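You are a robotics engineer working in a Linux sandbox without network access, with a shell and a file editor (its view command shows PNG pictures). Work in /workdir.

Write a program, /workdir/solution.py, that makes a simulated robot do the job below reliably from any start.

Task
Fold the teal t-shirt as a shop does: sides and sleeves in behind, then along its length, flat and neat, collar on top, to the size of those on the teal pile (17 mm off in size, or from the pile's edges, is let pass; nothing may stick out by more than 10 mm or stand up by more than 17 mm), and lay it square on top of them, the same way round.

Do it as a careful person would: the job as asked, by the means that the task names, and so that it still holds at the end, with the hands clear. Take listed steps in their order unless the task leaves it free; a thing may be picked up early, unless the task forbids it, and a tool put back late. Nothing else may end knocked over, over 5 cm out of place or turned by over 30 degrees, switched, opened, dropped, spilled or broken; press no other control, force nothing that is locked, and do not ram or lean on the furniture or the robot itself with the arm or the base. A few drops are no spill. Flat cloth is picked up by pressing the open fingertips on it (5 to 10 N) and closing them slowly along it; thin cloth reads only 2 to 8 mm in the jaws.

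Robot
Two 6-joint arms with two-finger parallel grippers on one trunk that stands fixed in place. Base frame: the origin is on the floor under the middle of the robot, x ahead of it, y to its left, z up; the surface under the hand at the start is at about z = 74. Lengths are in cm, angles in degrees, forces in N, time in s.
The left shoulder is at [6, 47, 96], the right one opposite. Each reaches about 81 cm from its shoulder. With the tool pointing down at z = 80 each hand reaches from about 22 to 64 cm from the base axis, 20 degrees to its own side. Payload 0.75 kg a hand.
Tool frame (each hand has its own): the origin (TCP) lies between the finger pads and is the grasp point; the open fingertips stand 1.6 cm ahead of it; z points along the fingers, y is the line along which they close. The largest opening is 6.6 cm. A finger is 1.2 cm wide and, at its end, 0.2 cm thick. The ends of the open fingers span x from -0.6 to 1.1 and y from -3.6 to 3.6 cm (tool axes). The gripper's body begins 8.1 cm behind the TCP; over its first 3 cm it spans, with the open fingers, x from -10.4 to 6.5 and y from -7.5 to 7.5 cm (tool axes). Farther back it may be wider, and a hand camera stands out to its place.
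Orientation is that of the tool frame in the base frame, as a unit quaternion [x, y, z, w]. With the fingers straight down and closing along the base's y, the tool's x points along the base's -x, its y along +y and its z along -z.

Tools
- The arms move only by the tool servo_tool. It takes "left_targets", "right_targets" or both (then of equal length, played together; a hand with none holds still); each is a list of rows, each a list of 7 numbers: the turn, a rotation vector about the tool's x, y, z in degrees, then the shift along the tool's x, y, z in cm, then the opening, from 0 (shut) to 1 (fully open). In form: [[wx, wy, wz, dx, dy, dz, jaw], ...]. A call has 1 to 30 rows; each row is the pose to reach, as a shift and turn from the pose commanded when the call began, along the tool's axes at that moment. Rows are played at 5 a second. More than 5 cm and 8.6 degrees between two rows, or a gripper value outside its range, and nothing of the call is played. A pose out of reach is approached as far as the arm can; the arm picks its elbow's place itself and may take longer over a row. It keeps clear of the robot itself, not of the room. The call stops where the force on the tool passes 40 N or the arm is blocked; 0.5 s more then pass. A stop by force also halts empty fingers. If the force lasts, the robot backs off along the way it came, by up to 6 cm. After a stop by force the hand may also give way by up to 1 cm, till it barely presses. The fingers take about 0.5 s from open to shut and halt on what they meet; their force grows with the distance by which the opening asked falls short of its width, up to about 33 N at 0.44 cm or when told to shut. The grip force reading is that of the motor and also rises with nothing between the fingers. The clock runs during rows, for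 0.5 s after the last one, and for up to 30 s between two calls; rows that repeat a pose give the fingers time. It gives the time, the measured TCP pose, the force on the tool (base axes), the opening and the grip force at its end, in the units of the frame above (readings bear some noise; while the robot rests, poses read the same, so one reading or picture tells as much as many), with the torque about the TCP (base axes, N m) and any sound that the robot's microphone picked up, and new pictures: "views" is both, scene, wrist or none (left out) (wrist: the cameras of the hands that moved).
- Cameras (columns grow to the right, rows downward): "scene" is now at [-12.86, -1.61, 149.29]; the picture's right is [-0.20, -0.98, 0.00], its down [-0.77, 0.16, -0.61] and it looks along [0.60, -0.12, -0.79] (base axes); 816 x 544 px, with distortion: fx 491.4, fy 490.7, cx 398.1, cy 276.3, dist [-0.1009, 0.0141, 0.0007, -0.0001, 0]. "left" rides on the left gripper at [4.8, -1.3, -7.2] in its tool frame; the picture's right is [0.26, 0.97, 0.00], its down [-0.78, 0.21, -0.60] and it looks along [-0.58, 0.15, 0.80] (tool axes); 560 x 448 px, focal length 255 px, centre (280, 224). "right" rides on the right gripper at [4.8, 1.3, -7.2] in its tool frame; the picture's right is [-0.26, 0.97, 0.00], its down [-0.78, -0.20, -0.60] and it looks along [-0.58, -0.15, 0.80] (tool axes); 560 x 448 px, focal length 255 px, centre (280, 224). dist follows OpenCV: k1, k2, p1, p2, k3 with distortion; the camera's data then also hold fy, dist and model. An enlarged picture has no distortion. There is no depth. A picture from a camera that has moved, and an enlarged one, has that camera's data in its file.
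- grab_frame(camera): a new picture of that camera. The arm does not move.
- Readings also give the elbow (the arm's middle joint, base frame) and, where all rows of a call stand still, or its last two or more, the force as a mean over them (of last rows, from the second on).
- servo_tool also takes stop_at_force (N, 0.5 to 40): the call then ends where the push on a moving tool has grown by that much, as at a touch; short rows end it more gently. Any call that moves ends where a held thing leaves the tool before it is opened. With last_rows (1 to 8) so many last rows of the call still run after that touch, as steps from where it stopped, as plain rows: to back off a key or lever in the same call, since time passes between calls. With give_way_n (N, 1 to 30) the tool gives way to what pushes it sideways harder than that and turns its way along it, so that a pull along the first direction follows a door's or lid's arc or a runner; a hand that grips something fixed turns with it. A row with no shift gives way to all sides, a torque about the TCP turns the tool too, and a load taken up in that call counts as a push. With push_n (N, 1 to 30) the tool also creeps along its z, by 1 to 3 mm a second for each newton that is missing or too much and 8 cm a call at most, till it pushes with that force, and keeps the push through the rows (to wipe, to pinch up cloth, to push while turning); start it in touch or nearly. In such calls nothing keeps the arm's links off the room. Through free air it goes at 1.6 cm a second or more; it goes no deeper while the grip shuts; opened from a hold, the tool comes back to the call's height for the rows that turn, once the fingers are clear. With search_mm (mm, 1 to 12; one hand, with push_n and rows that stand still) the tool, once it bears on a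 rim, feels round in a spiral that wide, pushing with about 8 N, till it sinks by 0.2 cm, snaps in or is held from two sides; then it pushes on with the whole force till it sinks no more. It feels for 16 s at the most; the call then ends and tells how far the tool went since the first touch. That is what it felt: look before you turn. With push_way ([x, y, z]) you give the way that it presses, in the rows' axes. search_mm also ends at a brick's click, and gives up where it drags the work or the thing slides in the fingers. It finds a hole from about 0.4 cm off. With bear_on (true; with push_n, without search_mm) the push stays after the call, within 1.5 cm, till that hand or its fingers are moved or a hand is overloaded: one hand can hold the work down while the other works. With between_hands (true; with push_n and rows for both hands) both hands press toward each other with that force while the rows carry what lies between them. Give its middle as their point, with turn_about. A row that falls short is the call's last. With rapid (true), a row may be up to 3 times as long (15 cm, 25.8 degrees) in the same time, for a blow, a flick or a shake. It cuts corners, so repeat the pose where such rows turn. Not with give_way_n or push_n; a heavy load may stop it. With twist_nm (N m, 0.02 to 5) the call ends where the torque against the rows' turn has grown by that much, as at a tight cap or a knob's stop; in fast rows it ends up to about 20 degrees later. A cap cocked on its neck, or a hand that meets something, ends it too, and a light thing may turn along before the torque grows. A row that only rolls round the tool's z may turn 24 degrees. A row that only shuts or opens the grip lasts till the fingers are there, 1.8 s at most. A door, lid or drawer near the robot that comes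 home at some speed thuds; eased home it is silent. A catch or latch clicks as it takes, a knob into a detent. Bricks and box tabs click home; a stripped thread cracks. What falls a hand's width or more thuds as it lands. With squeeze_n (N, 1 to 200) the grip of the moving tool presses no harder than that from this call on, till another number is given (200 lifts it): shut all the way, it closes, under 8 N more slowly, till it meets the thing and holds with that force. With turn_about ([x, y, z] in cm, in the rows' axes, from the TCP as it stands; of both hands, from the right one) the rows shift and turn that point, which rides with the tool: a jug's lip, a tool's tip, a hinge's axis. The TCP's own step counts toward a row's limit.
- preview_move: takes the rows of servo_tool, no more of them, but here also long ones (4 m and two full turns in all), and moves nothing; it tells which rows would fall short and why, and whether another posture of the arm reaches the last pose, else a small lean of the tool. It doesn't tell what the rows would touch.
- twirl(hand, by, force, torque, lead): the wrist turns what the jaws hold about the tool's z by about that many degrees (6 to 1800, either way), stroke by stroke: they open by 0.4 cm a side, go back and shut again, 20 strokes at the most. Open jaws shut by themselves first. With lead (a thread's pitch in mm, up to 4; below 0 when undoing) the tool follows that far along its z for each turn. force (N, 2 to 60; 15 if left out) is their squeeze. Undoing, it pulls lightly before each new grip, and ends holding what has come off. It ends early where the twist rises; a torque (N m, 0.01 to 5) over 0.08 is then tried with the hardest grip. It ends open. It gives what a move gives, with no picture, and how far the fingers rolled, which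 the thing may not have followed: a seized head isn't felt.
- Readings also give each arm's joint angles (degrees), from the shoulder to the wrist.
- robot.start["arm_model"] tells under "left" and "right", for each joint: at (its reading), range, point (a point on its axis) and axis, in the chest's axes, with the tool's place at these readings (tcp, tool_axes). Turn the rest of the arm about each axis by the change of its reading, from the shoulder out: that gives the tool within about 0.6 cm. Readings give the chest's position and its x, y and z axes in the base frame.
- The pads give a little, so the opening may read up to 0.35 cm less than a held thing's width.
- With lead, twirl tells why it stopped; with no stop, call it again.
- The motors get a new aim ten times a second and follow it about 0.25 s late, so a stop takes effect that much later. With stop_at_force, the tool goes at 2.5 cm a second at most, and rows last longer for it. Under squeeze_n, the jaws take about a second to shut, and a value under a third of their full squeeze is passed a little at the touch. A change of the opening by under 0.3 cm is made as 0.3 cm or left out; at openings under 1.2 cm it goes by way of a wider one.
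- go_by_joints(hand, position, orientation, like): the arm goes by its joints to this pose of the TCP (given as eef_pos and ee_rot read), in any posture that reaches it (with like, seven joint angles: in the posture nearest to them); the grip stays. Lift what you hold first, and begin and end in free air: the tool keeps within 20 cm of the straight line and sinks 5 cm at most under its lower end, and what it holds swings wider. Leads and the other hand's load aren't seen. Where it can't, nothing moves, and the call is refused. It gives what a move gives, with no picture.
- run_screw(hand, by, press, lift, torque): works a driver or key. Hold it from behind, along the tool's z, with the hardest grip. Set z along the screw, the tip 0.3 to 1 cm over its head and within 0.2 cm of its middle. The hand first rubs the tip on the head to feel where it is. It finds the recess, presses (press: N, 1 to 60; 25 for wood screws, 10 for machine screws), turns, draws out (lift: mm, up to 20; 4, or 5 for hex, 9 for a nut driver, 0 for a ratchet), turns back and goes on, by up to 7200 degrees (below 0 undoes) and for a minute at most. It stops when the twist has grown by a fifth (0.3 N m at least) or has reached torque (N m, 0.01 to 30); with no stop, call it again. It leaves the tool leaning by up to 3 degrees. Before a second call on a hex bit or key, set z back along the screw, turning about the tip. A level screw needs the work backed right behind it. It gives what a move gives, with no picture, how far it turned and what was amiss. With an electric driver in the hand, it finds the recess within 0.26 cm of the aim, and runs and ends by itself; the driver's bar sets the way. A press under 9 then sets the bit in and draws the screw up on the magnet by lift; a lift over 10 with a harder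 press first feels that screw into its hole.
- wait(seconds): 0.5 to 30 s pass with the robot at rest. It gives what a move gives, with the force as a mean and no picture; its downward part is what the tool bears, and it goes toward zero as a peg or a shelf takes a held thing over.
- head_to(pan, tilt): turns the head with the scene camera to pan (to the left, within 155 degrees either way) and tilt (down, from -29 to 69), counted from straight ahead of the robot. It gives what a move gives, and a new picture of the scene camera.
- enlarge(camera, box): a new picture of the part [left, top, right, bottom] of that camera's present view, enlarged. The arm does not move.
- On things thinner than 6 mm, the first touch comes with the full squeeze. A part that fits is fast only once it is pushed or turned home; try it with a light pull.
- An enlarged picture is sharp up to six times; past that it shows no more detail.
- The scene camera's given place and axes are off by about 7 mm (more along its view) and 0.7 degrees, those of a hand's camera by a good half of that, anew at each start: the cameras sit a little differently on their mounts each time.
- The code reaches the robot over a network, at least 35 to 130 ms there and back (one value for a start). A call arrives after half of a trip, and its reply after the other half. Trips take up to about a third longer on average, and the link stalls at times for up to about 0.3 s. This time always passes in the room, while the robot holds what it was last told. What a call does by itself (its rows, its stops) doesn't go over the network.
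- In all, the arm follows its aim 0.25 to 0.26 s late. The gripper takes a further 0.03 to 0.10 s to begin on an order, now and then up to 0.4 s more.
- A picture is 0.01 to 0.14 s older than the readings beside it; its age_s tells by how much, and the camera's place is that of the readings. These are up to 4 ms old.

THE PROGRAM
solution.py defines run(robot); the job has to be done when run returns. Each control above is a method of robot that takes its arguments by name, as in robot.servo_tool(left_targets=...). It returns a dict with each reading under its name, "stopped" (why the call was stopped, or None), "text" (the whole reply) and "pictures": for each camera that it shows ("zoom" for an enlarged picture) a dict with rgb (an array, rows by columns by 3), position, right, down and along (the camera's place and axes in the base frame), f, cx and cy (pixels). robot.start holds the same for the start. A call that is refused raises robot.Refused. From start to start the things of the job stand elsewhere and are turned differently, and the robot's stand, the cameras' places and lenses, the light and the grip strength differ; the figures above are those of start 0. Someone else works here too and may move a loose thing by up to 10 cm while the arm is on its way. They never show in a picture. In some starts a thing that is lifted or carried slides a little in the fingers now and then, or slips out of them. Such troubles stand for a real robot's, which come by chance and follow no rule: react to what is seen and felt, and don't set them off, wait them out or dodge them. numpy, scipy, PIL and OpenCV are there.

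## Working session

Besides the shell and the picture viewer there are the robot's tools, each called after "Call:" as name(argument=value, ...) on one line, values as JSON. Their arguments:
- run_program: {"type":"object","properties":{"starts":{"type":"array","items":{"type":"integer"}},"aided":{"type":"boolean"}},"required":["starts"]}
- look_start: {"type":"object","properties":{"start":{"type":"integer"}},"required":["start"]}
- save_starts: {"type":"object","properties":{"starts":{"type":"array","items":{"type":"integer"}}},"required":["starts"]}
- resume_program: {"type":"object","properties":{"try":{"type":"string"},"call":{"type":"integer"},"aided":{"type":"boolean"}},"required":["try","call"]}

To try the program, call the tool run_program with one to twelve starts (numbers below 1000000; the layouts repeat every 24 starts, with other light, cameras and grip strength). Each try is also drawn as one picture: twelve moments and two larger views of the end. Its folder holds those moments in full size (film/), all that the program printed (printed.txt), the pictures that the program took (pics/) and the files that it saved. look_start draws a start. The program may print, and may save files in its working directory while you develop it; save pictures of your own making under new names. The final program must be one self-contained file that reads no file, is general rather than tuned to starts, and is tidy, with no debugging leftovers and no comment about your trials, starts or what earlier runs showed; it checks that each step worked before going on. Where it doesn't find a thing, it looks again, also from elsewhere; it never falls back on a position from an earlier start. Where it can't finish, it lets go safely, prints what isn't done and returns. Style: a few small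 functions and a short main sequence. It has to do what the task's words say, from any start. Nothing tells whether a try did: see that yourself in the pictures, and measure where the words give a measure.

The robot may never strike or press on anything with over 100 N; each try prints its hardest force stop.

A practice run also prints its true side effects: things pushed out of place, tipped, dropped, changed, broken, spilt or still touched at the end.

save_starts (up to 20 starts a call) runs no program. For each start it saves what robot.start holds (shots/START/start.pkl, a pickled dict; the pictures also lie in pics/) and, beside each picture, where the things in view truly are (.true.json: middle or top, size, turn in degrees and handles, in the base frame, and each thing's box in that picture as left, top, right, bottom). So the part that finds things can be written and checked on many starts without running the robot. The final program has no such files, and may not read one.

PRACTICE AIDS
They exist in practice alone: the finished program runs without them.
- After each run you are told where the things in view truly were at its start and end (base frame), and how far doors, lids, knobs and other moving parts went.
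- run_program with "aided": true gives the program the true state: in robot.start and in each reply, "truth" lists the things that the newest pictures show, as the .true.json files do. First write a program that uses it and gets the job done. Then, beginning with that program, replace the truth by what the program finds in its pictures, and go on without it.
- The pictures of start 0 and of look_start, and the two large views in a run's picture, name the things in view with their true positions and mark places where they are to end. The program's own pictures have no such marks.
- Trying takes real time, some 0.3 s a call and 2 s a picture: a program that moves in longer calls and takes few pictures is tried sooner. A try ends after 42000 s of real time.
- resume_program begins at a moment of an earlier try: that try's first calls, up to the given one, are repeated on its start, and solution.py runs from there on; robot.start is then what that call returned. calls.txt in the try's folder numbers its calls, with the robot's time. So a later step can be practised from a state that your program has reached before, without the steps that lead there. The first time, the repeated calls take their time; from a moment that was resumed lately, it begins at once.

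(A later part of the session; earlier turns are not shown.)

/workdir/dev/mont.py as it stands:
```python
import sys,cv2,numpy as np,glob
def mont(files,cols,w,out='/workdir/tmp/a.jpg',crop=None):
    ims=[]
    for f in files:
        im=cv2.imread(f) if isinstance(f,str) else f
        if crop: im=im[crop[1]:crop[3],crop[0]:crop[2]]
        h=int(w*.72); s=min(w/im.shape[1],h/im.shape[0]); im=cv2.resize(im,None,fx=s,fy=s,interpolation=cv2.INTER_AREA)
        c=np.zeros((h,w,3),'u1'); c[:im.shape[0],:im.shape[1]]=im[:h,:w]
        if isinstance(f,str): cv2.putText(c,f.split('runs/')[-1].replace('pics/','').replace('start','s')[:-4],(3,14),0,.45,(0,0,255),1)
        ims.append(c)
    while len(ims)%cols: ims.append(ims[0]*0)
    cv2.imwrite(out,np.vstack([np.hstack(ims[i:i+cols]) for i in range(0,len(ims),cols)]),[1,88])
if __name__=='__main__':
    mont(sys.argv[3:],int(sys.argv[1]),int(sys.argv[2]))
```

```bash
cd /workdir; for s in 97 98 100 102 103 104 105 107; do echo "== $s"; grep -h "TRUE\|\] pile \|expect\|home\|top_z [0-9]*\.[0-9]*$\|yoke\|depth\|tail off\|true pile" runs/034_start$s/log.txt | grep -v " look " | cut -c1-215; ls runs/034_start$s/*w_top.png; done
```

```text
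== 97
[136|35] home [ 39.43 -25.25] 6.91120719909668 [ 1.12 -0.14  0.04  0.95  0.03 -0.26  0.04  0.25 -0.02 -0.01 -0.09 -0.01]
[1013|57] pile [ 39.49 -25.24] 6.7 off [2.51 3.24] -95.7
[1146|84] pile [ 41.85 -21.57] -90.6 off [ 0.15 -0.43] 1.6
[7602|380] 20_z_held true pile [41.7, -21.6, 77.1] 269.0 seen [ 41.85 -21.57] -90.56726837158203
[7905|394] 23_z_strip top_z 77.2
[7982|408] pile [ 41.85 -21.57] -90.6 off [-3.05 12.37] 1.6
[8013|420] pile [38.77 -9.77] -92.6 off [0.03 0.57] 3.6
[8058|436] pile [38.75 -9.25] -90.0 off [0.05 0.05] 1.0
[8059|436] 25_z_station TRUE 77.1 [[8.7, -58.2], [9.7, -16.9], [-7.6, -15.9], [-7.2, -58.7]] [  0.05 -59.75] [[-2.7, -17.4], [3.7, -17.1], [-2.6, -46.3], [6.8, -48.7]]
[8202|447] tail off 0.5446990553506055
[8346|456] 28_z_drawn TRUE 80.6 [[8.0, -32.6], [7.5, 7.7], [-9.1, 8.2], [-7.9, -33.6]] [ -0.55 -34.35] [[-3.3, 7.0], [3.0, 7.4], [-3.7, -21.0], [5.9, -22.8]]
[8346|456] yoke [  0.53 -35.4 ] 1.3721270286079204 1.0
[8346|456] depth {'left': np.float64(6.5), 'right': np.float64(6.25)}
[8670|477] 30_z_laid TRUE 81.7 [[9.4, 8.5], [-8.5, 11.5], [-9.8, -9.8], [8.6, -10.5]] [-1.05 11.65] [[-4.5, 7.3], [3.0, 7.6], [2.3, -3.7], [-3.0, -4.9]]
[8804|494] 32_z_laid TRUE 81.8 [[8.8, -10.0], [8.5, 9.6], [-8.3, 11.5], [-8.4, -10.7]] [-0.95 11.65] [[-4.5, 7.3], [3.0, 7.6], [2.3, -3.6], [-2.9, -4.9]]
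[8814|499] pile [38.83 -9.66] -90.0 off 5.57 [ -1.  180.   10.    2.2]
[8816|499] 34_z_laid TRUE 81.8 [[8.9, -10.5], [8.6, 9.1], [-8.2, 11.0], [-8.3, -11.2]] [-0.87 11.24] [[-4.4, 6.8], [3.1, 7.1], [2.4, -4.1], [-2.8, -5.4]]
[8855|510] expect [36.92  0.15] -68.0
[8857|510] pile [37.32  0.36] -67.4 off 9.18 [ 1.   0.  12.   2.2]
[8859|510] 35_z_laid TRUE 81.7 [[8.9, -10.4], [9.8, 8.0], [-8.1, 11.2], [-9.2, -10.1]] [-0.71 11.52] [[-4.3, 7.0], [3.2, 7.3], [2.4, -3.9], [-2.8, -5.2]]
[8929|521] expect [44.34 -9.37] -41.0
[8932|521] pile [43.83 -8.  ] -40.9 off 6.35 [  1.  270.   18.    2.7]
[8934|521] 36_z_laid TRUE 81.7 [[8.7, -9.4], [8.4, 10.2], [-8.3, 12.2], [-9.5, -9.2]] [-0.92 12.52] [[-4.5, 8.0], [3.0, 8.2], [2.2, -2.9], [-3.0, -4.3]]
[9006|534] expect [ 38.69 -25.25] 7.7
[9008|534] pile [ 42.63 -22.99] 26.3 off 1.38 [-1.  90.  15.  -1.1]
[9010|534] 37_z_laid TRUE 81.7 [[-9.0, -10.3], [8.6, -9.7], [7.9, 9.9], [-8.9, 11.6]] [-1.5  12.08] [[-5.0, 7.5], [2.3, 7.9], [1.8, -3.3], [-3.2, -4.7]]
[9096|546] expect [37.99 -8.73] 9.8
[9099|546] pile [37.72 -9.44] 11.5 off 5.68 [ -1. 270.  18.   0.]
[9101|546] 38_z_laid TRUE 81.7 [[-9.3, -9.7], [8.2, -9.6], [8.4, 10.1], [-8.4, 12.3]] [-0.93 12.62] [[-4.7, 8.1], [2.7, 8.2], [1.7, -2.9], [-3.3, -4.1]]
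[9196|558] expect [ 41.32 -27.07] 11.5
[9197|558] pile [ 40.93 -26.84] 11.4 off 0.77 None
[9199|558] 39_z_laid TRUE 81.7 [[-9.4, -9.5], [8.1, -9.8], [8.6, 9.9], [-7.9, 12.5]] [-0.55 12.73] [[-4.2, 8.3], [2.9, 8.2], [1.7, -2.9], [-3.3, -4.2]]
runs/034_start97/33_w_top.png
runs/034_start97/40_w_top.png
== 98
[143|35] home [ 39.38 -22.37] -5.906135559082031 [ 0.35  0.45 -0.09  1.87 -0.01 -0.21  0.17  0.07  0.04 -0.14  0.06 -0.07]
[1206|60] pile [ 39.38 -22.37] -5.9 off [2.62 0.37] -83.1
[1302|83] pile [ 43.91 -21.98] -76.9 off [-1.91 -0.02] -12.1
[1365|98] pile [ 41.62 -22.29] -88.3 off [0.38 0.29] -0.7
[5990|272] 14_z_held true pile [41.5, -22.2, 77.1] -89.0 seen [ 41.62 -22.29] -88.29864263534546
[6181|283] 17_z_strip top_z 77.2
[6296|295] pile [ 41.62 -22.28] -88.3 off [-2.82 13.08] -0.7
[6348|307] pile [38.56 -9.81] -91.3 off [0.24 0.61] 2.3
[6350|307] 19_z_station TRUE 77.2 [[11.2, -58.8], [10.4, -18.6], [-8.0, -17.4], [-5.9, -59.3]] [  2.71 -59.86] [[-4.9, -18.2], [3.1, -18.2], [-1.2, -47.1], [4.6, -50.1]]
[6539|318] tail off 0.5781247515561807
[6655|327] 22_z_drawn TRUE 80.4 [[9.0, -33.7], [9.1, 5.8], [-10.0, 7.3], [-8.1, -33.4]] [  0.44 -34.41] [[-7.6, 7.1], [2.4, 6.4], [-2.9, -21.5], [2.9, -24.4]]
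[6655|327] yoke [ -0.09 -35.53] -0.7331682960351884 1.0
[6655|327] depth {'left': np.float64(7.25), 'right': np.float64(6.25)}
[7076|350] 24_z_laid TRUE 83.5 [[9.2, 7.3], [-9.7, 8.8], [-11.0, -10.5], [8.9, -11.2]] [-0.26  9.89] [[-8.1, 7.6], [2.2, 6.3], [0.3, -5.1], [-4.7, -2.8]]
[7218|365] 26_z_laid TRUE 82.6 [[9.4, 7.7], [-9.4, 8.9], [-10.6, -10.5], [9.2, -10.9]] [-0.06 10.09] [[-7.9, 7.9], [2.5, 6.6], [0.6, -4.8], [-4.4, -2.5]]
[7232|370] pile [39.53 -9.69] -94.2 off 4.90 [ -1.  180.   12.    2.2]
[7235|370] 28_z_laid TRUE 82.6 [[10.0, 8.3], [-8.9, 8.6], [-9.1, -10.8], [10.7, -10.2]] [ 0.39 10.26] [[-7.3, 7.7], [3.1, 7.0], [1.8, -4.6], [-3.3, -2.5]]
[7307|382] expect [37.64  2.16] -67.8
[7310|382] pile [36.76  2.41] -62.9 off 8.90 [ 1.   0.  18.  -1.1]
[7312|382] 29_z_laid TRUE 82.6 [[10.5, -10.4], [10.0, 8.2], [-8.9, 8.6], [-9.3, -10.7]] [ 0.38 10.26] [[-7.3, 7.7], [3.1, 6.8], [1.6, -4.6], [-3.3, -2.7]]
[7391|394] expect [ 42.09 -14.78] -82.7
[7394|394] pile [ 41.01 -13.58] -86.3 off 4.46 [-1.   0.  18.   2.2]
[7397|394] 30_z_laid TRUE 82.6 [[10.5, -10.5], [10.1, 8.1], [-8.6, 8.8], [-9.3, -10.5]] [ 0.57 10.31] [[-7.2, 7.8], [3.3, 6.8], [1.7, -4.6], [-3.3, -2.6]]
[7482|407] expect [ 48.18 -30.09] -46.7
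[7485|407] pile [ 47.62 -28.59] -52.4 off 3.69 [-1.   0.   4.   2.2]
[7488|407] 31_z_laid TRUE 82.6 [[10.6, -9.2], [9.6, 9.4], [-9.2, 9.5], [-9.2, -9.9]] [ 0.05 11.34] [[-7.6, 8.5], [2.8, 7.8], [1.5, -3.7], [-3.5, -1.7]]
[7539|417] expect [ 50.29 -31.56] -43.6
[7541|417] pile [ 48.81 -29.78] -49.0 off 4.28 [ -1.  180.   12.    2.2]
[7544|417] 32_z_laid TRUE 82.7 [[10.8, -8.7], [9.5, 9.7], [-9.4, 9.5], [-9.1, -9.9]] [-0.13 11.41] [[-7.8, 8.5], [2.7, 8.1], [1.6, -3.5], [-3.5, -1.7]]
[7660|427] expect [ 39.07 -22.76] -22.6
[7663|427] pile [ 37.87 -23.2 ] -27.1 off 1.17 [-1.  90.  10.   1.1]
[7667|427] 33_z_laid TRUE 82.6 [[10.5, -8.6], [8.7, 9.9], [-10.2, 9.1], [-9.4, -10.3]] [-1.14 11.25] [[-8.6, 8.2], [1.8, 8.0], [1.1, -3.5], [-4.0, -1.9]]
[7799|437] expect [ 41.55 -13.9 ] -16.1
[7801|437] pile [ 42.71 -13.31] -21.4 off 3.45 [  1.  270.   10.    1.1]
[7805|437] 34_z_laid TRUE 82.5 [[10.8, -8.4], [8.7, 10.2], [-10.2, 9.2], [-9.1, -10.1]] [-0.98 11.53] [[-8.5, 8.4], [1.9, 8.3], [1.4, -3.2], [-3.9, -1.6]]
[7897|449] expect [ 39.97 -22.93] -10.4
[7898|449] pile [ 40.14 -21.34] -12.2 off 0.46 None
[7900|449] 35_z_laid TRUE 82.5 [[10.0, -8.6], [8.3, 9.9], [-10.5, 9.5], [-9.9, -9.9]] [-1.31 11.54] [[-8.7, 8.5], [1.5, 8.3], [0.8, -3.3], [-4.3, -1.6]]
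runs/034_start98/27_w_top.png
runs/034_start98/36_w_top.png
== 100
[141|35] home [ 46.52 -31.63] 0.6160573363304138 [-0.47  0.82  0.43 -0.11  0.2  -1.76 -0.08  0.4  -0.06  0.21 -0.56 -0.02]
[1160|57] pile [ 46.52 -31.64] 0.7 off [-4.52  9.64] -89.7
[1266|82] pile [ 41.26 -22.19] -86.7 off [0.74 0.19] -2.3
[3972|181] 10_z_held true pile [41.0, -22.1, 77.1] -87.0 seen [ 41.22 -22.19] -86.66616344451904
[4166|191] 13_z_strip top_z 77.0
[4284|203] pile [ 41.21 -22.19] -86.7 off [-2.41 12.99] -2.3
[4331|216] pile [39.08 -9.81] -90.0 off [-0.28  0.61] 1.0
[4332|216] 15_z_station TRUE 76.7 [[8.0, -58.7], [9.9, -17.3], [-7.5, -16.8], [-5.4, -60.7]] [ -0.42 -59.61] [[-1.6, -17.4], [4.3, -17.5], [-2.6, -46.7], [7.1, -49.4]]
[4583|228] tail off -1.5830603188211683
[4743|236] 18_z_drawn TRUE 80.4 [[8.8, 6.1], [-7.6, 8.1], [-8.9, -33.5], [6.0, -33.3]] [ -2.52 -34.11] [[-3.1, 7.7], [3.5, 6.2], [-4.6, -21.1], [5.1, -23.4]]
[4743|236] yoke [ -0.91 -35.28] -1.769185610858699 1.0
[4743|236] depth {'left': np.float64(7.25), 'right': np.float64(6.25)}
[5283|258] 20_z_laid TRUE 82.4 [[9.1, -10.9], [8.1, 9.9], [-6.3, 11.6], [-10.5, -9.1]] [-0.72 11.39] [[-3.2, 8.0], [4.0, 5.8], [-1.1, -3.5], [-3.8, -5.9]]
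[5535|274] 22_z_laid TRUE 81.7 [[9.5, -11.3], [7.7, 10.3], [-6.7, 11.4], [-10.2, -9.4]] [-1.22 11.49] [[-3.5, 8.1], [3.8, 6.2], [-1.0, -3.4], [-3.6, -5.9]]
[5550|279] pile [ 39.45 -10.24] -90.3 off 8.05 [ 1.   0.  10.   2.2]
[5553|279] 24_z_laid TRUE 81.7 [[9.9, -11.7], [8.0, 9.9], [-6.4, 10.9], [-9.8, -9.9]] [-0.91 11.05] [[-3.2, 7.6], [4.1, 5.8], [-0.6, -3.8], [-3.2, -6.4]]
[5655|290] expect [ 41.3  -20.07] -68.3
[5658|290] pile [ 41.57 -19.47] -66.0 off 4.69 [-1.   0.  15.   2.2]
[5661|290] 25_z_laid TRUE 81.7 [[9.9, -11.1], [8.0, 10.3], [-6.4, 11.4], [-10.0, -9.3]] [-0.81 11.55] [[-3.2, 8.1], [4.0, 6.1], [-0.8, -3.4], [-3.3, -5.8]]
[5781|301] expect [ 51.3  -30.89] -33.0
[5783|301] pile [ 50.92 -29.6 ] -35.5 off 2.01 [ -1.  270.   15.    2.2]
[5786|301] 26_z_laid TRUE 81.7 [[10.7, -9.8], [7.4, 11.1], [-7.1, 11.5], [-9.3, -9.6]] [-1.58 11.87] [[-3.6, 8.3], [3.7, 6.9], [-0.4, -2.9], [-2.9, -5.6]]
[5939|312] expect [ 46.04 -43.79] -2.5
[5942|312] pile [ 48.04 -43.72] 8.4 off 4.35 [-1. 90. 12.  0.]
[5944|312] 27_z_laid TRUE 81.8 [[-10.4, -9.3], [9.0, -10.9], [6.9, 10.6], [-7.6, 11.5]] [-2.03 11.69] [[-4.4, 8.3], [2.9, 6.4], [-1.7, -3.1], [-4.3, -5.8]]
[6034|321] expect [ 46.28 -31.85] 8.4
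[6036|321] pile [ 46.   -31.48] 8.7 off 0.44 None
[6038|321] 28_z_laid TRUE 81.8 [[-10.7, -8.9], [8.7, -11.0], [7.4, 10.3], [-7.2, 11.8]] [-1.52 11.76] [[-3.9, 8.5], [3.2, 6.4], [-1.8, -3.1], [-4.5, -5.5]]
runs/034_start100/23_w_top.png
runs/034_start100/29_w_top.png
== 102
[141|35] home [ 56.45 -19.72] 12.969256401062012 [ 0.14  0.08  0.45 -0.34 -0.8  -0.32 -0.06  0.04 -0.04  0.01 -0.11 -0.08]
[1048|57] pile [ 56.44 -19.74] 12.9 off [-14.44  -2.26] -101.9
[1154|81] pile [ 42.15 -21.56] -74.9 off [-0.15 -0.44] -14.1
[1220|97] pile [ 42.02 -22.19] -89.4 off [-0.02  0.19] 0.4
[3981|208] 10_z_held true pile [41.8, -22.3, 77.1] -90.0 seen [ 42.02 -22.19] -89.43274039030075
[4179|218] 13_z_strip top_z 78.8
[4318|231] pile [ 42.09 -22.25] -90.0 off [-3.29 13.05] 1.0
[4362|244] pile [38.73 -9.49] -88.1 off [0.07 0.29] -0.9
[4365|244] 15_z_station TRUE 78.8 [[6.5, -59.2], [8.9, -17.9], [-7.7, -16.2], [-9.7, -57.6]] [ -1.44 -59.28] [[-5.9, -17.3], [5.0, -17.9], [-4.9, -47.9], [2.1, -48.0]]
[4643|256] tail off 0.7829046899156573
[4792|264] 18_z_drawn TRUE 80.8 [[7.9, -34.4], [8.3, 6.2], [-9.7, 6.3], [-8.3, -33.1]] [  0.08 -34.61] [[-6.5, 6.3], [5.2, 5.6], [-3.7, -23.3], [3.4, -23.1]]
[4792|264] yoke [  0.49 -36.05] -0.6338701469758803 1.0
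[4792|264] depth {'left': np.float64(6.75), 'right': np.float64(6.25)}
[5443|287] 20_z_laid TRUE 82.4 [[10.1, -11.3], [7.9, 10.2], [-9.5, 8.9], [-8.4, -11.0]] [-0.89 11.24] [[-6.8, 6.0], [5.4, 5.4], [0.3, -4.0], [-5.2, -3.6]]
[5693|303] 22_z_laid TRUE 81.9 [[10.4, -11.1], [7.1, 10.5], [-10.0, 8.1], [-8.0, -11.4]] [-1.71 10.77] [[-6.9, 5.9], [5.3, 5.6], [0.5, -3.9], [-5.0, -3.7]]
[5709|309] pile [39.17 -9.23] -88.6 off 7.22 [ 1.   0.  12.   1.1]
[5712|309] 24_z_laid TRUE 81.9 [[10.9, -10.8], [7.4, 10.8], [-9.6, 8.3], [-7.4, -11.3]] [-1.36 11.01] [[-6.5, 6.1], [5.7, 5.9], [1.0, -3.7], [-4.5, -3.5]]
[5810|320] expect [ 40.84 -21.11] -75.4
[5813|320] pile [ 40.24 -20.42] -79.0 off 5.79 [-1.   0.  22.   2.2]
[5815|320] 25_z_laid TRUE 81.9 [[11.1, -11.0], [7.5, 10.6], [-9.6, 8.1], [-7.1, -11.6]] [-1.29 10.93] [[-6.5, 5.8], [5.7, 5.7], [1.1, -3.9], [-4.4, -3.8]]
[5967|331] expect [ 52.93 -38.39] -30.6
[5969|331] pile [ 51.41 -36.69] -23.5 off 6.31 [-1.  90.  15.   2.2]
[5972|331] 26_z_laid TRUE 82.0 [[10.1, -9.7], [7.7, 11.5], [-9.6, 10.2], [-8.5, -9.6]] [-1.11 12.37] [[-6.7, 7.7], [5.6, 6.8], [0.1, -2.6], [-5.3, -2.1]]
[6122|343] expect [ 53.24 -21.8 ] 9.5
[6124|343] pile [ 52.52 -23.82] 17.3 off 2.02 [-1.   0.   4.   1.1]
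[6126|343] 27_z_laid TRUE 82.0 [[-8.9, -10.2], [9.8, -10.3], [7.3, 10.9], [-10.1, 9.6]] [-1.44 11.95] [[-7.0, 7.1], [5.3, 6.1], [-0.2, -3.2], [-5.6, -2.7]]
[6215|352] expect [ 56.29 -22.49] 21.7
[6217|352] pile [ 54.37 -22.88] 23.0 off 1.34 [-1.   0.   2.5  0. ]
[6220|352] 28_z_laid TRUE 82.0 [[-8.8, -10.5], [9.8, -10.3], [7.0, 10.9], [-10.4, 9.3]] [-1.74 11.74] [[-7.2, 6.9], [5.1, 6.0], [-0.2, -3.4], [-5.6, -2.9]]
[6316|361] expect [ 56.67 -21.91] 23.0
[6319|361] pile [ 54.83 -22.61] 23.6 off 1.17 None
[6322|361] 29_z_laid TRUE 82.0 [[-8.7, -10.5], [9.8, -10.3], [7.0, 10.9], [-10.4, 9.3]] [-1.67 11.71] [[-7.2, 6.8], [5.1, 6.0], [-0.2, -3.3], [-5.6, -3.0]]
runs/034_start102/23_w_top.png
runs/034_start102/30_w_top.png
== 103
[148|34] home [ 37.15 -34.9 ] 2.878368377685547 [ 0.54 -0.46  0.17  0.51  0.7  -0.52  0.1   0.03 -0.13  0.04  0.06  0.14]
[1161|60] pile [ 37.13 -34.87] 3.3 off [ 4.87 12.87] -92.3
[1274|84] pile [ 41.29 -20.82] -83.5 off [ 0.71 -1.18] -5.5
[4022|191] 10_z_held true pile [40.8, -21.0, 77.1] -84.0 seen [ 41.27 -20.83] -83.21103000640869
[4214|201] 13_z_strip top_z 77.0
[4329|213] pile [ 41.28 -20.81] -83.5 off [-2.48 11.61] -5.5
[4384|226] pile [38.63 -9.73] -90.0 off [0.17 0.53] 1.0
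[4386|226] 15_z_station TRUE 77.0 [[8.4, -59.8], [9.4, -17.9], [-8.2, -17.3], [-6.0, -61.4]] [ -0.47 -60.33] [[-2.9, -17.3], [2.3, -19.2], [-3.8, -48.8], [6.3, -50.1]]
[4597|237] tail off 0.11141262259975804
[4778|245] 18_z_drawn TRUE 80.2 [[6.4, -33.0], [8.0, 7.1], [-9.9, 8.1], [-7.9, -34.4]] [ -2.47 -33.43] [[-5.1, 8.8], [2.2, 6.4], [-5.7, -21.8], [4.4, -23.2]]
[4778|245] yoke [ -1.22 -34.91] -0.7624275538177159 1.0
[4778|245] depth {'left': np.float64(7.0), 'right': np.float64(6.25)}
[5319|267] 20_z_laid TRUE 82.3 [[9.2, -10.5], [8.6, 9.5], [-8.3, 11.2], [-9.8, -9.3]] [-1.07 11.27] [[-5.1, 8.8], [1.9, 6.5], [2.6, -4.2], [-3.6, -5.3]]
[5582|283] 22_z_laid TRUE 82.1 [[9.3, -10.8], [8.6, 9.5], [-9.0, 10.4], [-8.7, -10.0]] [-1.17 11.07] [[-5.1, 8.6], [2.0, 6.5], [2.6, -4.2], [-3.5, -5.3]]
[5598|288] pile [ 39.34 -10.05] -92.6 off 8.91 [ 1.   0.  15.   1.1]
[5601|288] 24_z_laid TRUE 82.1 [[10.5, -10.7], [8.9, 9.6], [-8.7, 9.7], [-7.5, -10.7]] [-0.95 10.72] [[-4.7, 8.0], [2.5, 6.3], [3.5, -4.4], [-2.5, -5.8]]
[5710|300] expect [ 40.82 -24.98] -76.1
[5713|300] pile [ 40.73 -24.07] -79.4 off 4.56 [-1.   0.  18.   2.2]
[5715|300] 25_z_laid TRUE 82.1 [[11.2, -10.0], [8.7, 10.1], [-8.7, 9.6], [-6.9, -10.7]] [-1.05 11.01] [[-4.8, 8.2], [2.4, 6.6], [4.0, -4.0], [-2.1, -5.7]]
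[5839|312] expect [ 49.85 -39.59] -39.8
[5841|312] pile [ 46.8  -38.02] -46.2 off 3.62 [-1.   0.   4.   2.2]
[5843|312] 26_z_laid TRUE 82.1 [[10.5, -6.9], [9.0, 13.1], [-8.6, 13.5], [-7.8, -6.8]] [-0.88 14.54] [[-4.8, 11.9], [2.4, 10.0], [3.4, -0.7], [-2.7, -2.0]]
[5897|320] expect [ 49.78 -40.69] -37.4
[5900|320] pile [ 46.98 -38.3 ] -45.9 off 3.71 [-1.   0.   4.   2.2]
[5902|320] 27_z_laid TRUE 82.1 [[10.7, -7.0], [8.9, 12.8], [-8.6, 13.2], [-7.8, -7.1]] [-0.87 14.22] [[-4.8, 11.6], [2.4, 9.7], [3.4, -0.9], [-2.7, -2.4]]
[5957|329] expect [ 49.98 -40.95] -37.1
[5959|329] pile [ 48.54 -39.9 ] -44.4 off 4.44 [ -1.  180.   12.    2.2]
[5962|329] 28_z_laid TRUE 82.1 [[10.8, -8.7], [8.8, 11.1], [-8.7, 11.6], [-7.8, -8.8]] [-0.83 12.57] [[-4.8, 9.9], [2.4, 8.0], [3.3, -2.5], [-2.7, -4.0]]
[6104|339] expect [ 38.28 -33.68] -18.0
[6106|339] pile [ 36.97 -34.18] -14.7 off 0.96 None
[6108|339] 29_z_laid TRUE 82.1 [[9.5, -9.8], [8.3, 10.1], [-8.4, 11.8], [-9.0, -9.3]] [-1.34 11.88] [[-5.4, 9.4], [1.7, 7.2], [2.4, -3.4], [-3.7, -4.6]]
runs/034_start103/23_w_top.png
runs/034_start103/30_w_top.png
== 104
[136|35] home [ 40.46 -29.95] -18.208480834960938 [-0.41 -0.2   0.42 -0.9   0.43  0.66 -0.18  0.14  0.09  0.17 -0.34  0.04]
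[1306|60] pile [ 40.44 -29.96] -18.2 off [1.56 7.96] -70.8
[1404|83] pile [ 43.27 -21.72] -87.2 off [-1.27 -0.28] -1.8
[4231|190] 10_z_held true pile [42.9, -21.8, 77.1] -87.0 seen [ 43.27 -21.73] -87.19362187385559
[4427|200] 13_z_strip top_z 77.7
[4592|213] pile [ 43.26 -21.73] -87.2 off [-4.46 12.53] -1.8
[4629|224] pile [38.74 -9.59] -90.0 off [0.06 0.39] 1.0
[4631|224] 15_z_station TRUE 77.6 [[7.3, -58.6], [8.7, -16.5], [-9.7, -17.0], [-5.5, -60.1]] [ -0.46 -58.89] [[-4.5, -17.2], [3.3, -16.6], [-4.8, -48.3], [5.7, -48.7]]
[4816|235] tail off -0.2445105274050956
[4991|243] 18_z_drawn TRUE 80.8 [[6.7, -34.6], [8.9, 5.9], [-9.1, 7.0], [-6.0, -36.1]] [ -1.06 -34.99] [[-4.6, 6.2], [3.5, 6.3], [-5.4, -24.2], [5.2, -24.6]]
[4991|243] yoke [  0.18 -36.01] -0.6392955189316467 1.0
[4991|243] depth {'left': np.float64(7.0), 'right': np.float64(6.25)}
[5552|265] 20_z_laid TRUE 82.5 [[4.8, 10.7], [-9.1, 10.5], [-10.9, -10.1], [8.1, -11.6]] [-0.76 10.61] [[-5.2, 6.7], [4.0, 5.8], [-2.9, 1.2], [-6.0, -4.5]]
[5816|280] 22_z_laid TRUE 81.8 [[7.6, 7.5], [-9.2, 10.1], [-10.8, -10.2], [8.2, -12.0]] [-0.96 10.41] [[-5.2, 6.7], [4.0, 5.8], [-2.9, 1.1], [-6.0, -4.7]]
[5831|286] pile [39.29 -9.22] -94.5 off 7.42 [ 1.   0.  15.   2.2]
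[5834|286] 24_z_laid TRUE 81.8 [[7.5, 8.5], [-9.4, 9.8], [-9.4, -10.6], [9.7, -10.9]] [-1.26 10.72] [[-5.2, 6.7], [4.1, 6.5], [-2.4, 1.3], [-5.1, -4.7]]
[5975|298] expect [ 39.51 -15.21] -81.3
[5977|298] pile [ 42.02 -22.1 ] -65.3 off 2.86 [-1.  0. 22.  0.]
[5980|298] 25_z_laid TRUE 81.9 [[9.7, -10.4], [7.8, 8.8], [-9.0, 10.4], [-9.5, -10.1]] [-0.88 11.2 ] [[-4.9, 7.2], [4.4, 6.8], [-2.4, 1.8], [-5.0, -4.3]]
[6095|311] expect [ 51.23 -42.08] -65.3
[6098|311] pile [ 52.66 -39.76] -58.8 off 5.59 [ -1.  180.   15.    2.2]
[6100|311] 26_z_laid TRUE 81.8 [[9.7, -10.3], [8.0, 9.0], [-8.8, 10.8], [-9.5, -9.6]] [-0.56 11.5 ] [[-4.8, 7.6], [4.6, 7.1], [-2.1, 2.2], [-5.0, -3.8]]
[6239|322] expect [ 41.56 -29.67] -25.8
[6241|322] pile [ 40.79 -29.14] -24.5 off 0.35 None
[6243|322] 27_z_laid TRUE 81.8 [[9.8, -10.7], [8.4, 8.8], [-8.4, 10.8], [-9.5, -9.6]] [-0.17 11.36] [[-4.4, 7.6], [4.9, 6.8], [-1.9, 2.0], [-4.8, -4.0]]
runs/034_start104/23_w_top.png
runs/034_start104/28_w_top.png
== 105
[139|35] home [ 43.31 -29.53] 29.78957176208496 [ 0.4  -0.38 -0.4  -0.62  0.5  -0.4   0.03 -0.41  0.03  0.08  0.2  -0.03]
[1092|56] pile [ 43.31 -29.52] 29.9 off [-1.31  7.52] -118.9
[1217|84] pile [ 42.31 -21.09] -81.6 off [-0.31 -0.91] -7.4
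[4048|197] 10_z_held true pile [41.9, -21.2, 77.1] -82.0 seen [ 42.3  -21.09] -81.55246639251709
[4240|207] 13_z_strip top_z 76.8
[4372|220] pile [ 42.29 -21.09] -81.6 off [-3.49 11.89] -7.4
[4426|232] pile [38.39 -9.75] -90.0 off [0.41 0.55] 1.0
[4428|232] 15_z_station TRUE 76.8 [[8.2, -59.5], [9.0, -17.8], [-8.0, -17.0], [-7.1, -60.0]] [ -0.51 -60.35] [[-3.0, -18.3], [3.9, -18.5], [-3.8, -48.1], [5.9, -49.0]]
[4677|245] tail off -0.09803400740253032
[4857|254] 18_z_drawn TRUE 80.4 [[7.0, -33.5], [8.8, 7.1], [-8.9, 7.6], [-8.2, -33.7]] [ -1.61 -34.15] [[-3.6, 7.4], [4.3, 6.6], [-4.7, -21.7], [5.0, -22.8]]
[4857|254] yoke [ -0.5  -35.23] -1.2517896642389417 1.0
[4857|254] depth {'left': np.float64(6.75), 'right': np.float64(6.25)}
[5476|277] 20_z_laid TRUE 82.0 [[10.4, 8.1], [-8.1, 10.7], [-9.3, -10.3], [9.7, -11.0]] [-0.71 11.55] [[-3.7, 7.3], [4.9, 6.9], [3.7, -3.8], [-3.3, -4.3]]
[5677|292] 22_z_laid TRUE 81.8 [[10.4, 8.1], [-8.2, 10.6], [-8.8, -10.5], [9.7, -11.2]] [-0.81 11.55] [[-3.7, 7.3], [4.9, 6.9], [3.7, -3.8], [-3.3, -4.4]]
[5691|297] pile [ 38.43 -10.14] -93.3 off 7.14 [ -1.  180.   18.    1.1]
[5695|297] 24_z_laid TRUE 81.8 [[10.0, 8.2], [-8.7, 9.7], [-8.1, -11.4], [10.4, -11.1]] [-1.41 11.1 ] [[-4.1, 6.6], [4.6, 6.7], [4.0, -4.0], [-3.0, -5.0]]
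[5817|309] expect [36.35  7.74] -73.5
[5820|309] pile [37.38  7.19] -76.4 off 13.28 [ 1.   0.  18.   2.2]
[5822|309] 25_z_laid TRUE 81.8 [[10.4, -11.3], [10.0, 8.0], [-8.6, 9.6], [-8.2, -11.6]] [-1.32 10.8 ] [[-4.0, 6.5], [4.6, 6.5], [4.0, -4.2], [-2.9, -5.2]]
[5945|320] expect [47.28 -7.84] -36.8
[5947|320] pile [47.01 -6.6 ] -40.1 off 8.29 [  1.  270.   10.    2.2]
[5950|320] 26_z_laid TRUE 81.8 [[10.7, -9.8], [9.5, 9.3], [-9.1, 10.2], [-7.9, -11.0]] [-1.9  11.72] [[-4.4, 7.3], [4.1, 7.7], [4.0, -3.0], [-2.9, -4.3]]
[6028|331] expect [ 42.15 -15.34] -18.1
[6030|331] pile [ 43.26 -15.03] -17.6 off 5.18 [ -1.  270.   15.    2.7]
[6033|331] 27_z_laid TRUE 81.8 [[10.4, -9.7], [9.0, 9.5], [-9.7, 10.2], [-8.3, -10.9]] [-2.36 11.99] [[-4.9, 7.4], [3.7, 7.8], [3.6, -2.9], [-3.2, -4.2]]
[6161|344] expect [ 43.97 -30.02] 22.9
[6164|344] pile [ 46.32 -27.48] 38.7 off 1.30 [-1.  90.  18.  -1.1]
[6166|344] 28_z_laid TRUE 81.8 [[-8.7, -11.5], [10.0, -11.2], [9.6, 8.1], [-9.1, 9.6]] [-1.78 11.02] [[-4.5, 6.7], [4.1, 6.7], [3.6, -4.0], [-3.2, -5.0]]
[6296|354] expect [ 37.64 -11.71] 18.9
[6298|354] pile [ 37.75 -12.21] 18.2 off 6.50 [ -1. 270.  18.   0.]
[6301|354] 29_z_laid TRUE 81.8 [[-9.1, -11.0], [9.6, -10.7], [9.2, 8.5], [-9.4, 10.2]] [-2.01 11.55] [[-4.7, 7.1], [3.8, 7.2], [3.2, -3.6], [-3.6, -4.5]]
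[6451|365] expect [ 43.37 -29.31] 18.2
[6453|365] pile [ 42.45 -28.73] 15.0 off 0.83 None
[6455|365] 30_z_laid TRUE 81.8 [[-8.7, -10.9], [9.9, -10.6], [9.5, 8.6], [-9.0, 10.2]] [-1.76 11.7 ] [[-4.3, 7.3], [4.2, 7.3], [3.5, -3.5], [-3.2, -4.5]]
runs/034_start105/23_w_top.png
runs/034_start105/31_w_top.png
== 107
[143|35] home [ 39.73 -34.57] 25.016891479492188 [ 0.45  0.98  0.29 -0.13 -0.32  1.13 -0.01 -0.07 -0.01 -0.13  0.05  0.08]
[1356|66] pile [ 39.74 -34.58] 24.9 off [ 2.26 12.58] -113.9
[1486|96] pile [ 41.83 -20.56] -71.6 off [ 0.17 -1.44] -17.4
[1549|110] pile [ 42.21 -22.71] -89.4 off [-0.21  0.71] 0.4
[4072|211] 10_z_held true pile [41.8, -22.6, 77.1] -90.0 seen [ 42.21 -22.72] -89.43272525072098
[4377|226] 13_z_strip top_z 77.2
[4527|238] pile [ 42.28 -22.79] -90.0 off [-3.48 13.59] 1.0
[4570|251] pile [38.35 -9.36] -91.3 off [0.45 0.16] 2.3
[4572|251] 15_z_station TRUE 77.2 [[10.1, -58.8], [9.2, -17.2], [-7.5, -16.8], [-4.9, -61.4]] [  0.32 -60.17] [[-1.0, -17.4], [2.9, -18.3], [-2.3, -48.7], [7.4, -49.0]]
[4787|263] tail off 0.33210775381411217
[4986|271] 18_z_drawn TRUE 80.3 [[7.4, -33.0], [7.7, 7.3], [-9.3, 7.7], [-7.6, -35.1]] [ -2.38 -34.13] [[-2.9, 7.7], [2.1, 6.6], [-4.6, -22.5], [5.1, -23.2]]
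[4986|271] yoke [ -0.69 -35.14] -1.4801944069802744 1.0
[4986|271] depth {'left': np.float64(6.5), 'right': np.float64(6.5)}
[5588|294] 20_z_laid TRUE 81.9 [[9.3, 8.6], [-9.0, 10.7], [-9.3, -10.4], [9.2, -10.9]] [-0.91 11.42] [[-2.5, 7.6], [1.7, 6.7], [1.8, -3.1], [-2.8, -4.8]]
[5779|309] 22_z_laid TRUE 81.9 [[9.3, 8.6], [-9.0, 10.6], [-8.9, -10.3], [9.6, -10.7]] [-1.01 11.32] [[-2.5, 7.6], [1.7, 6.7], [1.8, -3.1], [-2.8, -4.9]]
[5795|314] pile [39.08 -9.65] -94.6 off 8.90 [ 1.   0.  15.   2.2]
[5798|314] 24_z_laid TRUE 81.9 [[9.5, 8.9], [-8.8, 9.9], [-7.6, -11.0], [10.9, -10.4]] [-0.9  11.01] [[-2.2, 7.2], [2.1, 6.5], [2.8, -3.2], [-1.8, -5.3]]
[5917|327] expect [ 42.18 -24.33] -61.6
[5919|327] pile [ 42.59 -23.44] -65.3 off 5.01 [-1.   0.  10.   2.2]
[5921|327] 25_z_laid TRUE 81.8 [[11.2, -9.5], [9.3, 9.8], [-9.0, 10.3], [-7.4, -10.5]] [-1.13 11.7 ] [[-2.3, 7.7], [1.9, 7.2], [2.8, -2.5], [-1.7, -4.7]]
[6000|338] expect [ 48.42 -31.56] -43.3
[6002|338] pile [ 46.94 -31.49] -42.0 off 3.71 [ -1.  270.   15.    2.2]
[6005|338] 26_z_laid TRUE 81.8 [[9.9, -9.5], [9.3, 9.9], [-9.0, 11.7], [-8.7, -9.3]] [-1.01 12.5 ] [[-2.6, 8.7], [1.7, 7.9], [1.9, -1.8], [-2.7, -3.8]]
[6127|350] expect [ 40.48 -45.03] -9.0
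[6130|350] pile [ 42.69 -45.47] 2.9 off 4.03 [-1.  90.  12.   1.1]
[6133|350] 27_z_laid TRUE 82.0 [[-9.5, -10.0], [9.3, -9.7], [8.0, 9.7], [-10.3, 11.0]] [-2.35 12.05] [[-3.7, 8.1], [0.5, 7.5], [1.0, -2.2], [-3.5, -4.3]]
[6229|358] expect [ 40.7  -33.63] 16.1
[6231|358] pile [ 41.22 -34.18] 19.4 off 0.55 None
[6233|358] 28_z_laid TRUE 81.9 [[-9.9, -9.9], [8.7, -10.3], [8.4, 9.1], [-9.9, 11.1]] [-1.82 11.96] [[-3.4, 8.0], [0.6, 7.2], [0.8, -2.5], [-3.8, -4.4]]
runs/034_start107/23_w_top.png
runs/034_start107/29_w_top.png
```

```bash
cd /workdir; python3 dev/mont.py 4 480 $(for s in 97 98 100 102 103 104 105 107; do ls runs/034_start$s/*w_top.png; done)
```

```text
(no output)
```

View /workdir/tmp/a.jpg

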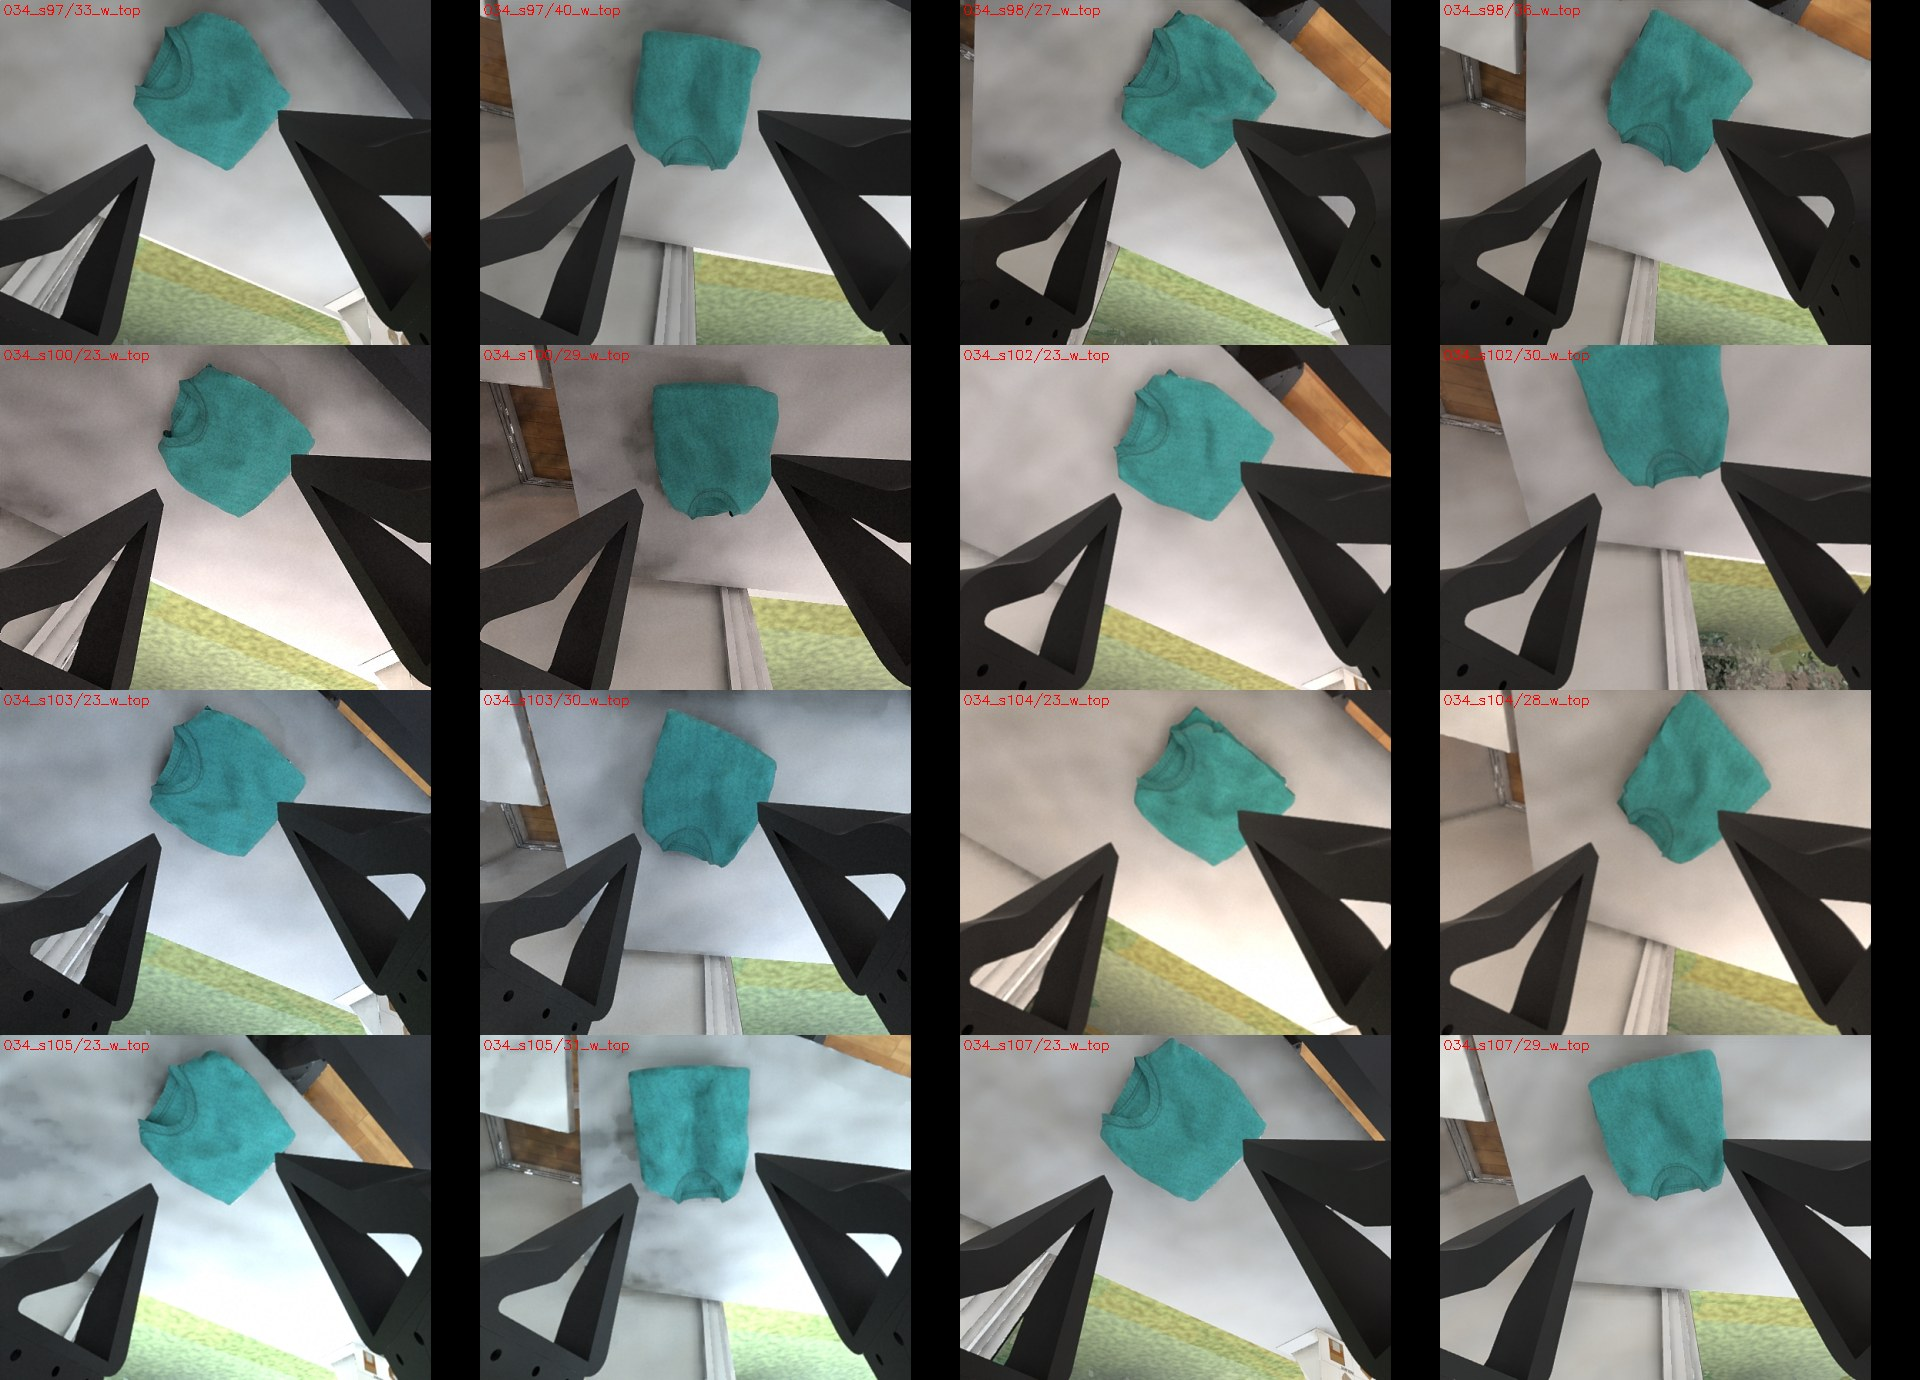

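```bash
cd /workdir; python3 dev/mont.py 4 480 $(for s in 97 98 100 102 103 104 105 107; do ls runs/034_start$s/*z_laid.png | sed -n '2p;$p'; done); cp tmp/a.jpg tmp/b.jpg; ls runs/034_start101/ runs/034_start96/ | grep -v pkl; ls runs/034_start101/pics | tail -5
```

```text
runs/034_start101/:
02_start.png
03_make_room.png
04_make_room.png
05_make_room.png
06_spread.png
07_spread.png
08_spread.png
09_spread.png
10_spread.png
11_spread.png
12_spread.png
13_spread.png
14_spread.png
15_spread.png
16_spread.png
17_spread.png
18_spread.png
19_spread.png
20_spread.png
21_spread.png
22_spread.png
23_spread.png
24_spread.png
25_w_top.png
26_w_top.png
calls.txt
film
film.png
log.txt
pics
printed.txt
solution.py

runs/034_start96/:
02_start.png
03_make_room.png
04_make_room.png
05_make_room.png
06_spread.png
07_spread.png
08_flat_shirt.png
09_spread.png
10_spread.png
11_spread.png
12_spread.png
13_spread.png
14_spread.png
15_spread.png
16_spread.png
17_spread.png
18_spread.png
19_spread.png
20_spread.png
21_spread.png
22_spread.png
23_w_top.png
24_w_top.png
calls.txt
film
film.png
log.txt
pics
printed.txt
solution.py
230_zoom.png
247_zoom.json
247_zoom.png
249_right.json
249_right.png
```

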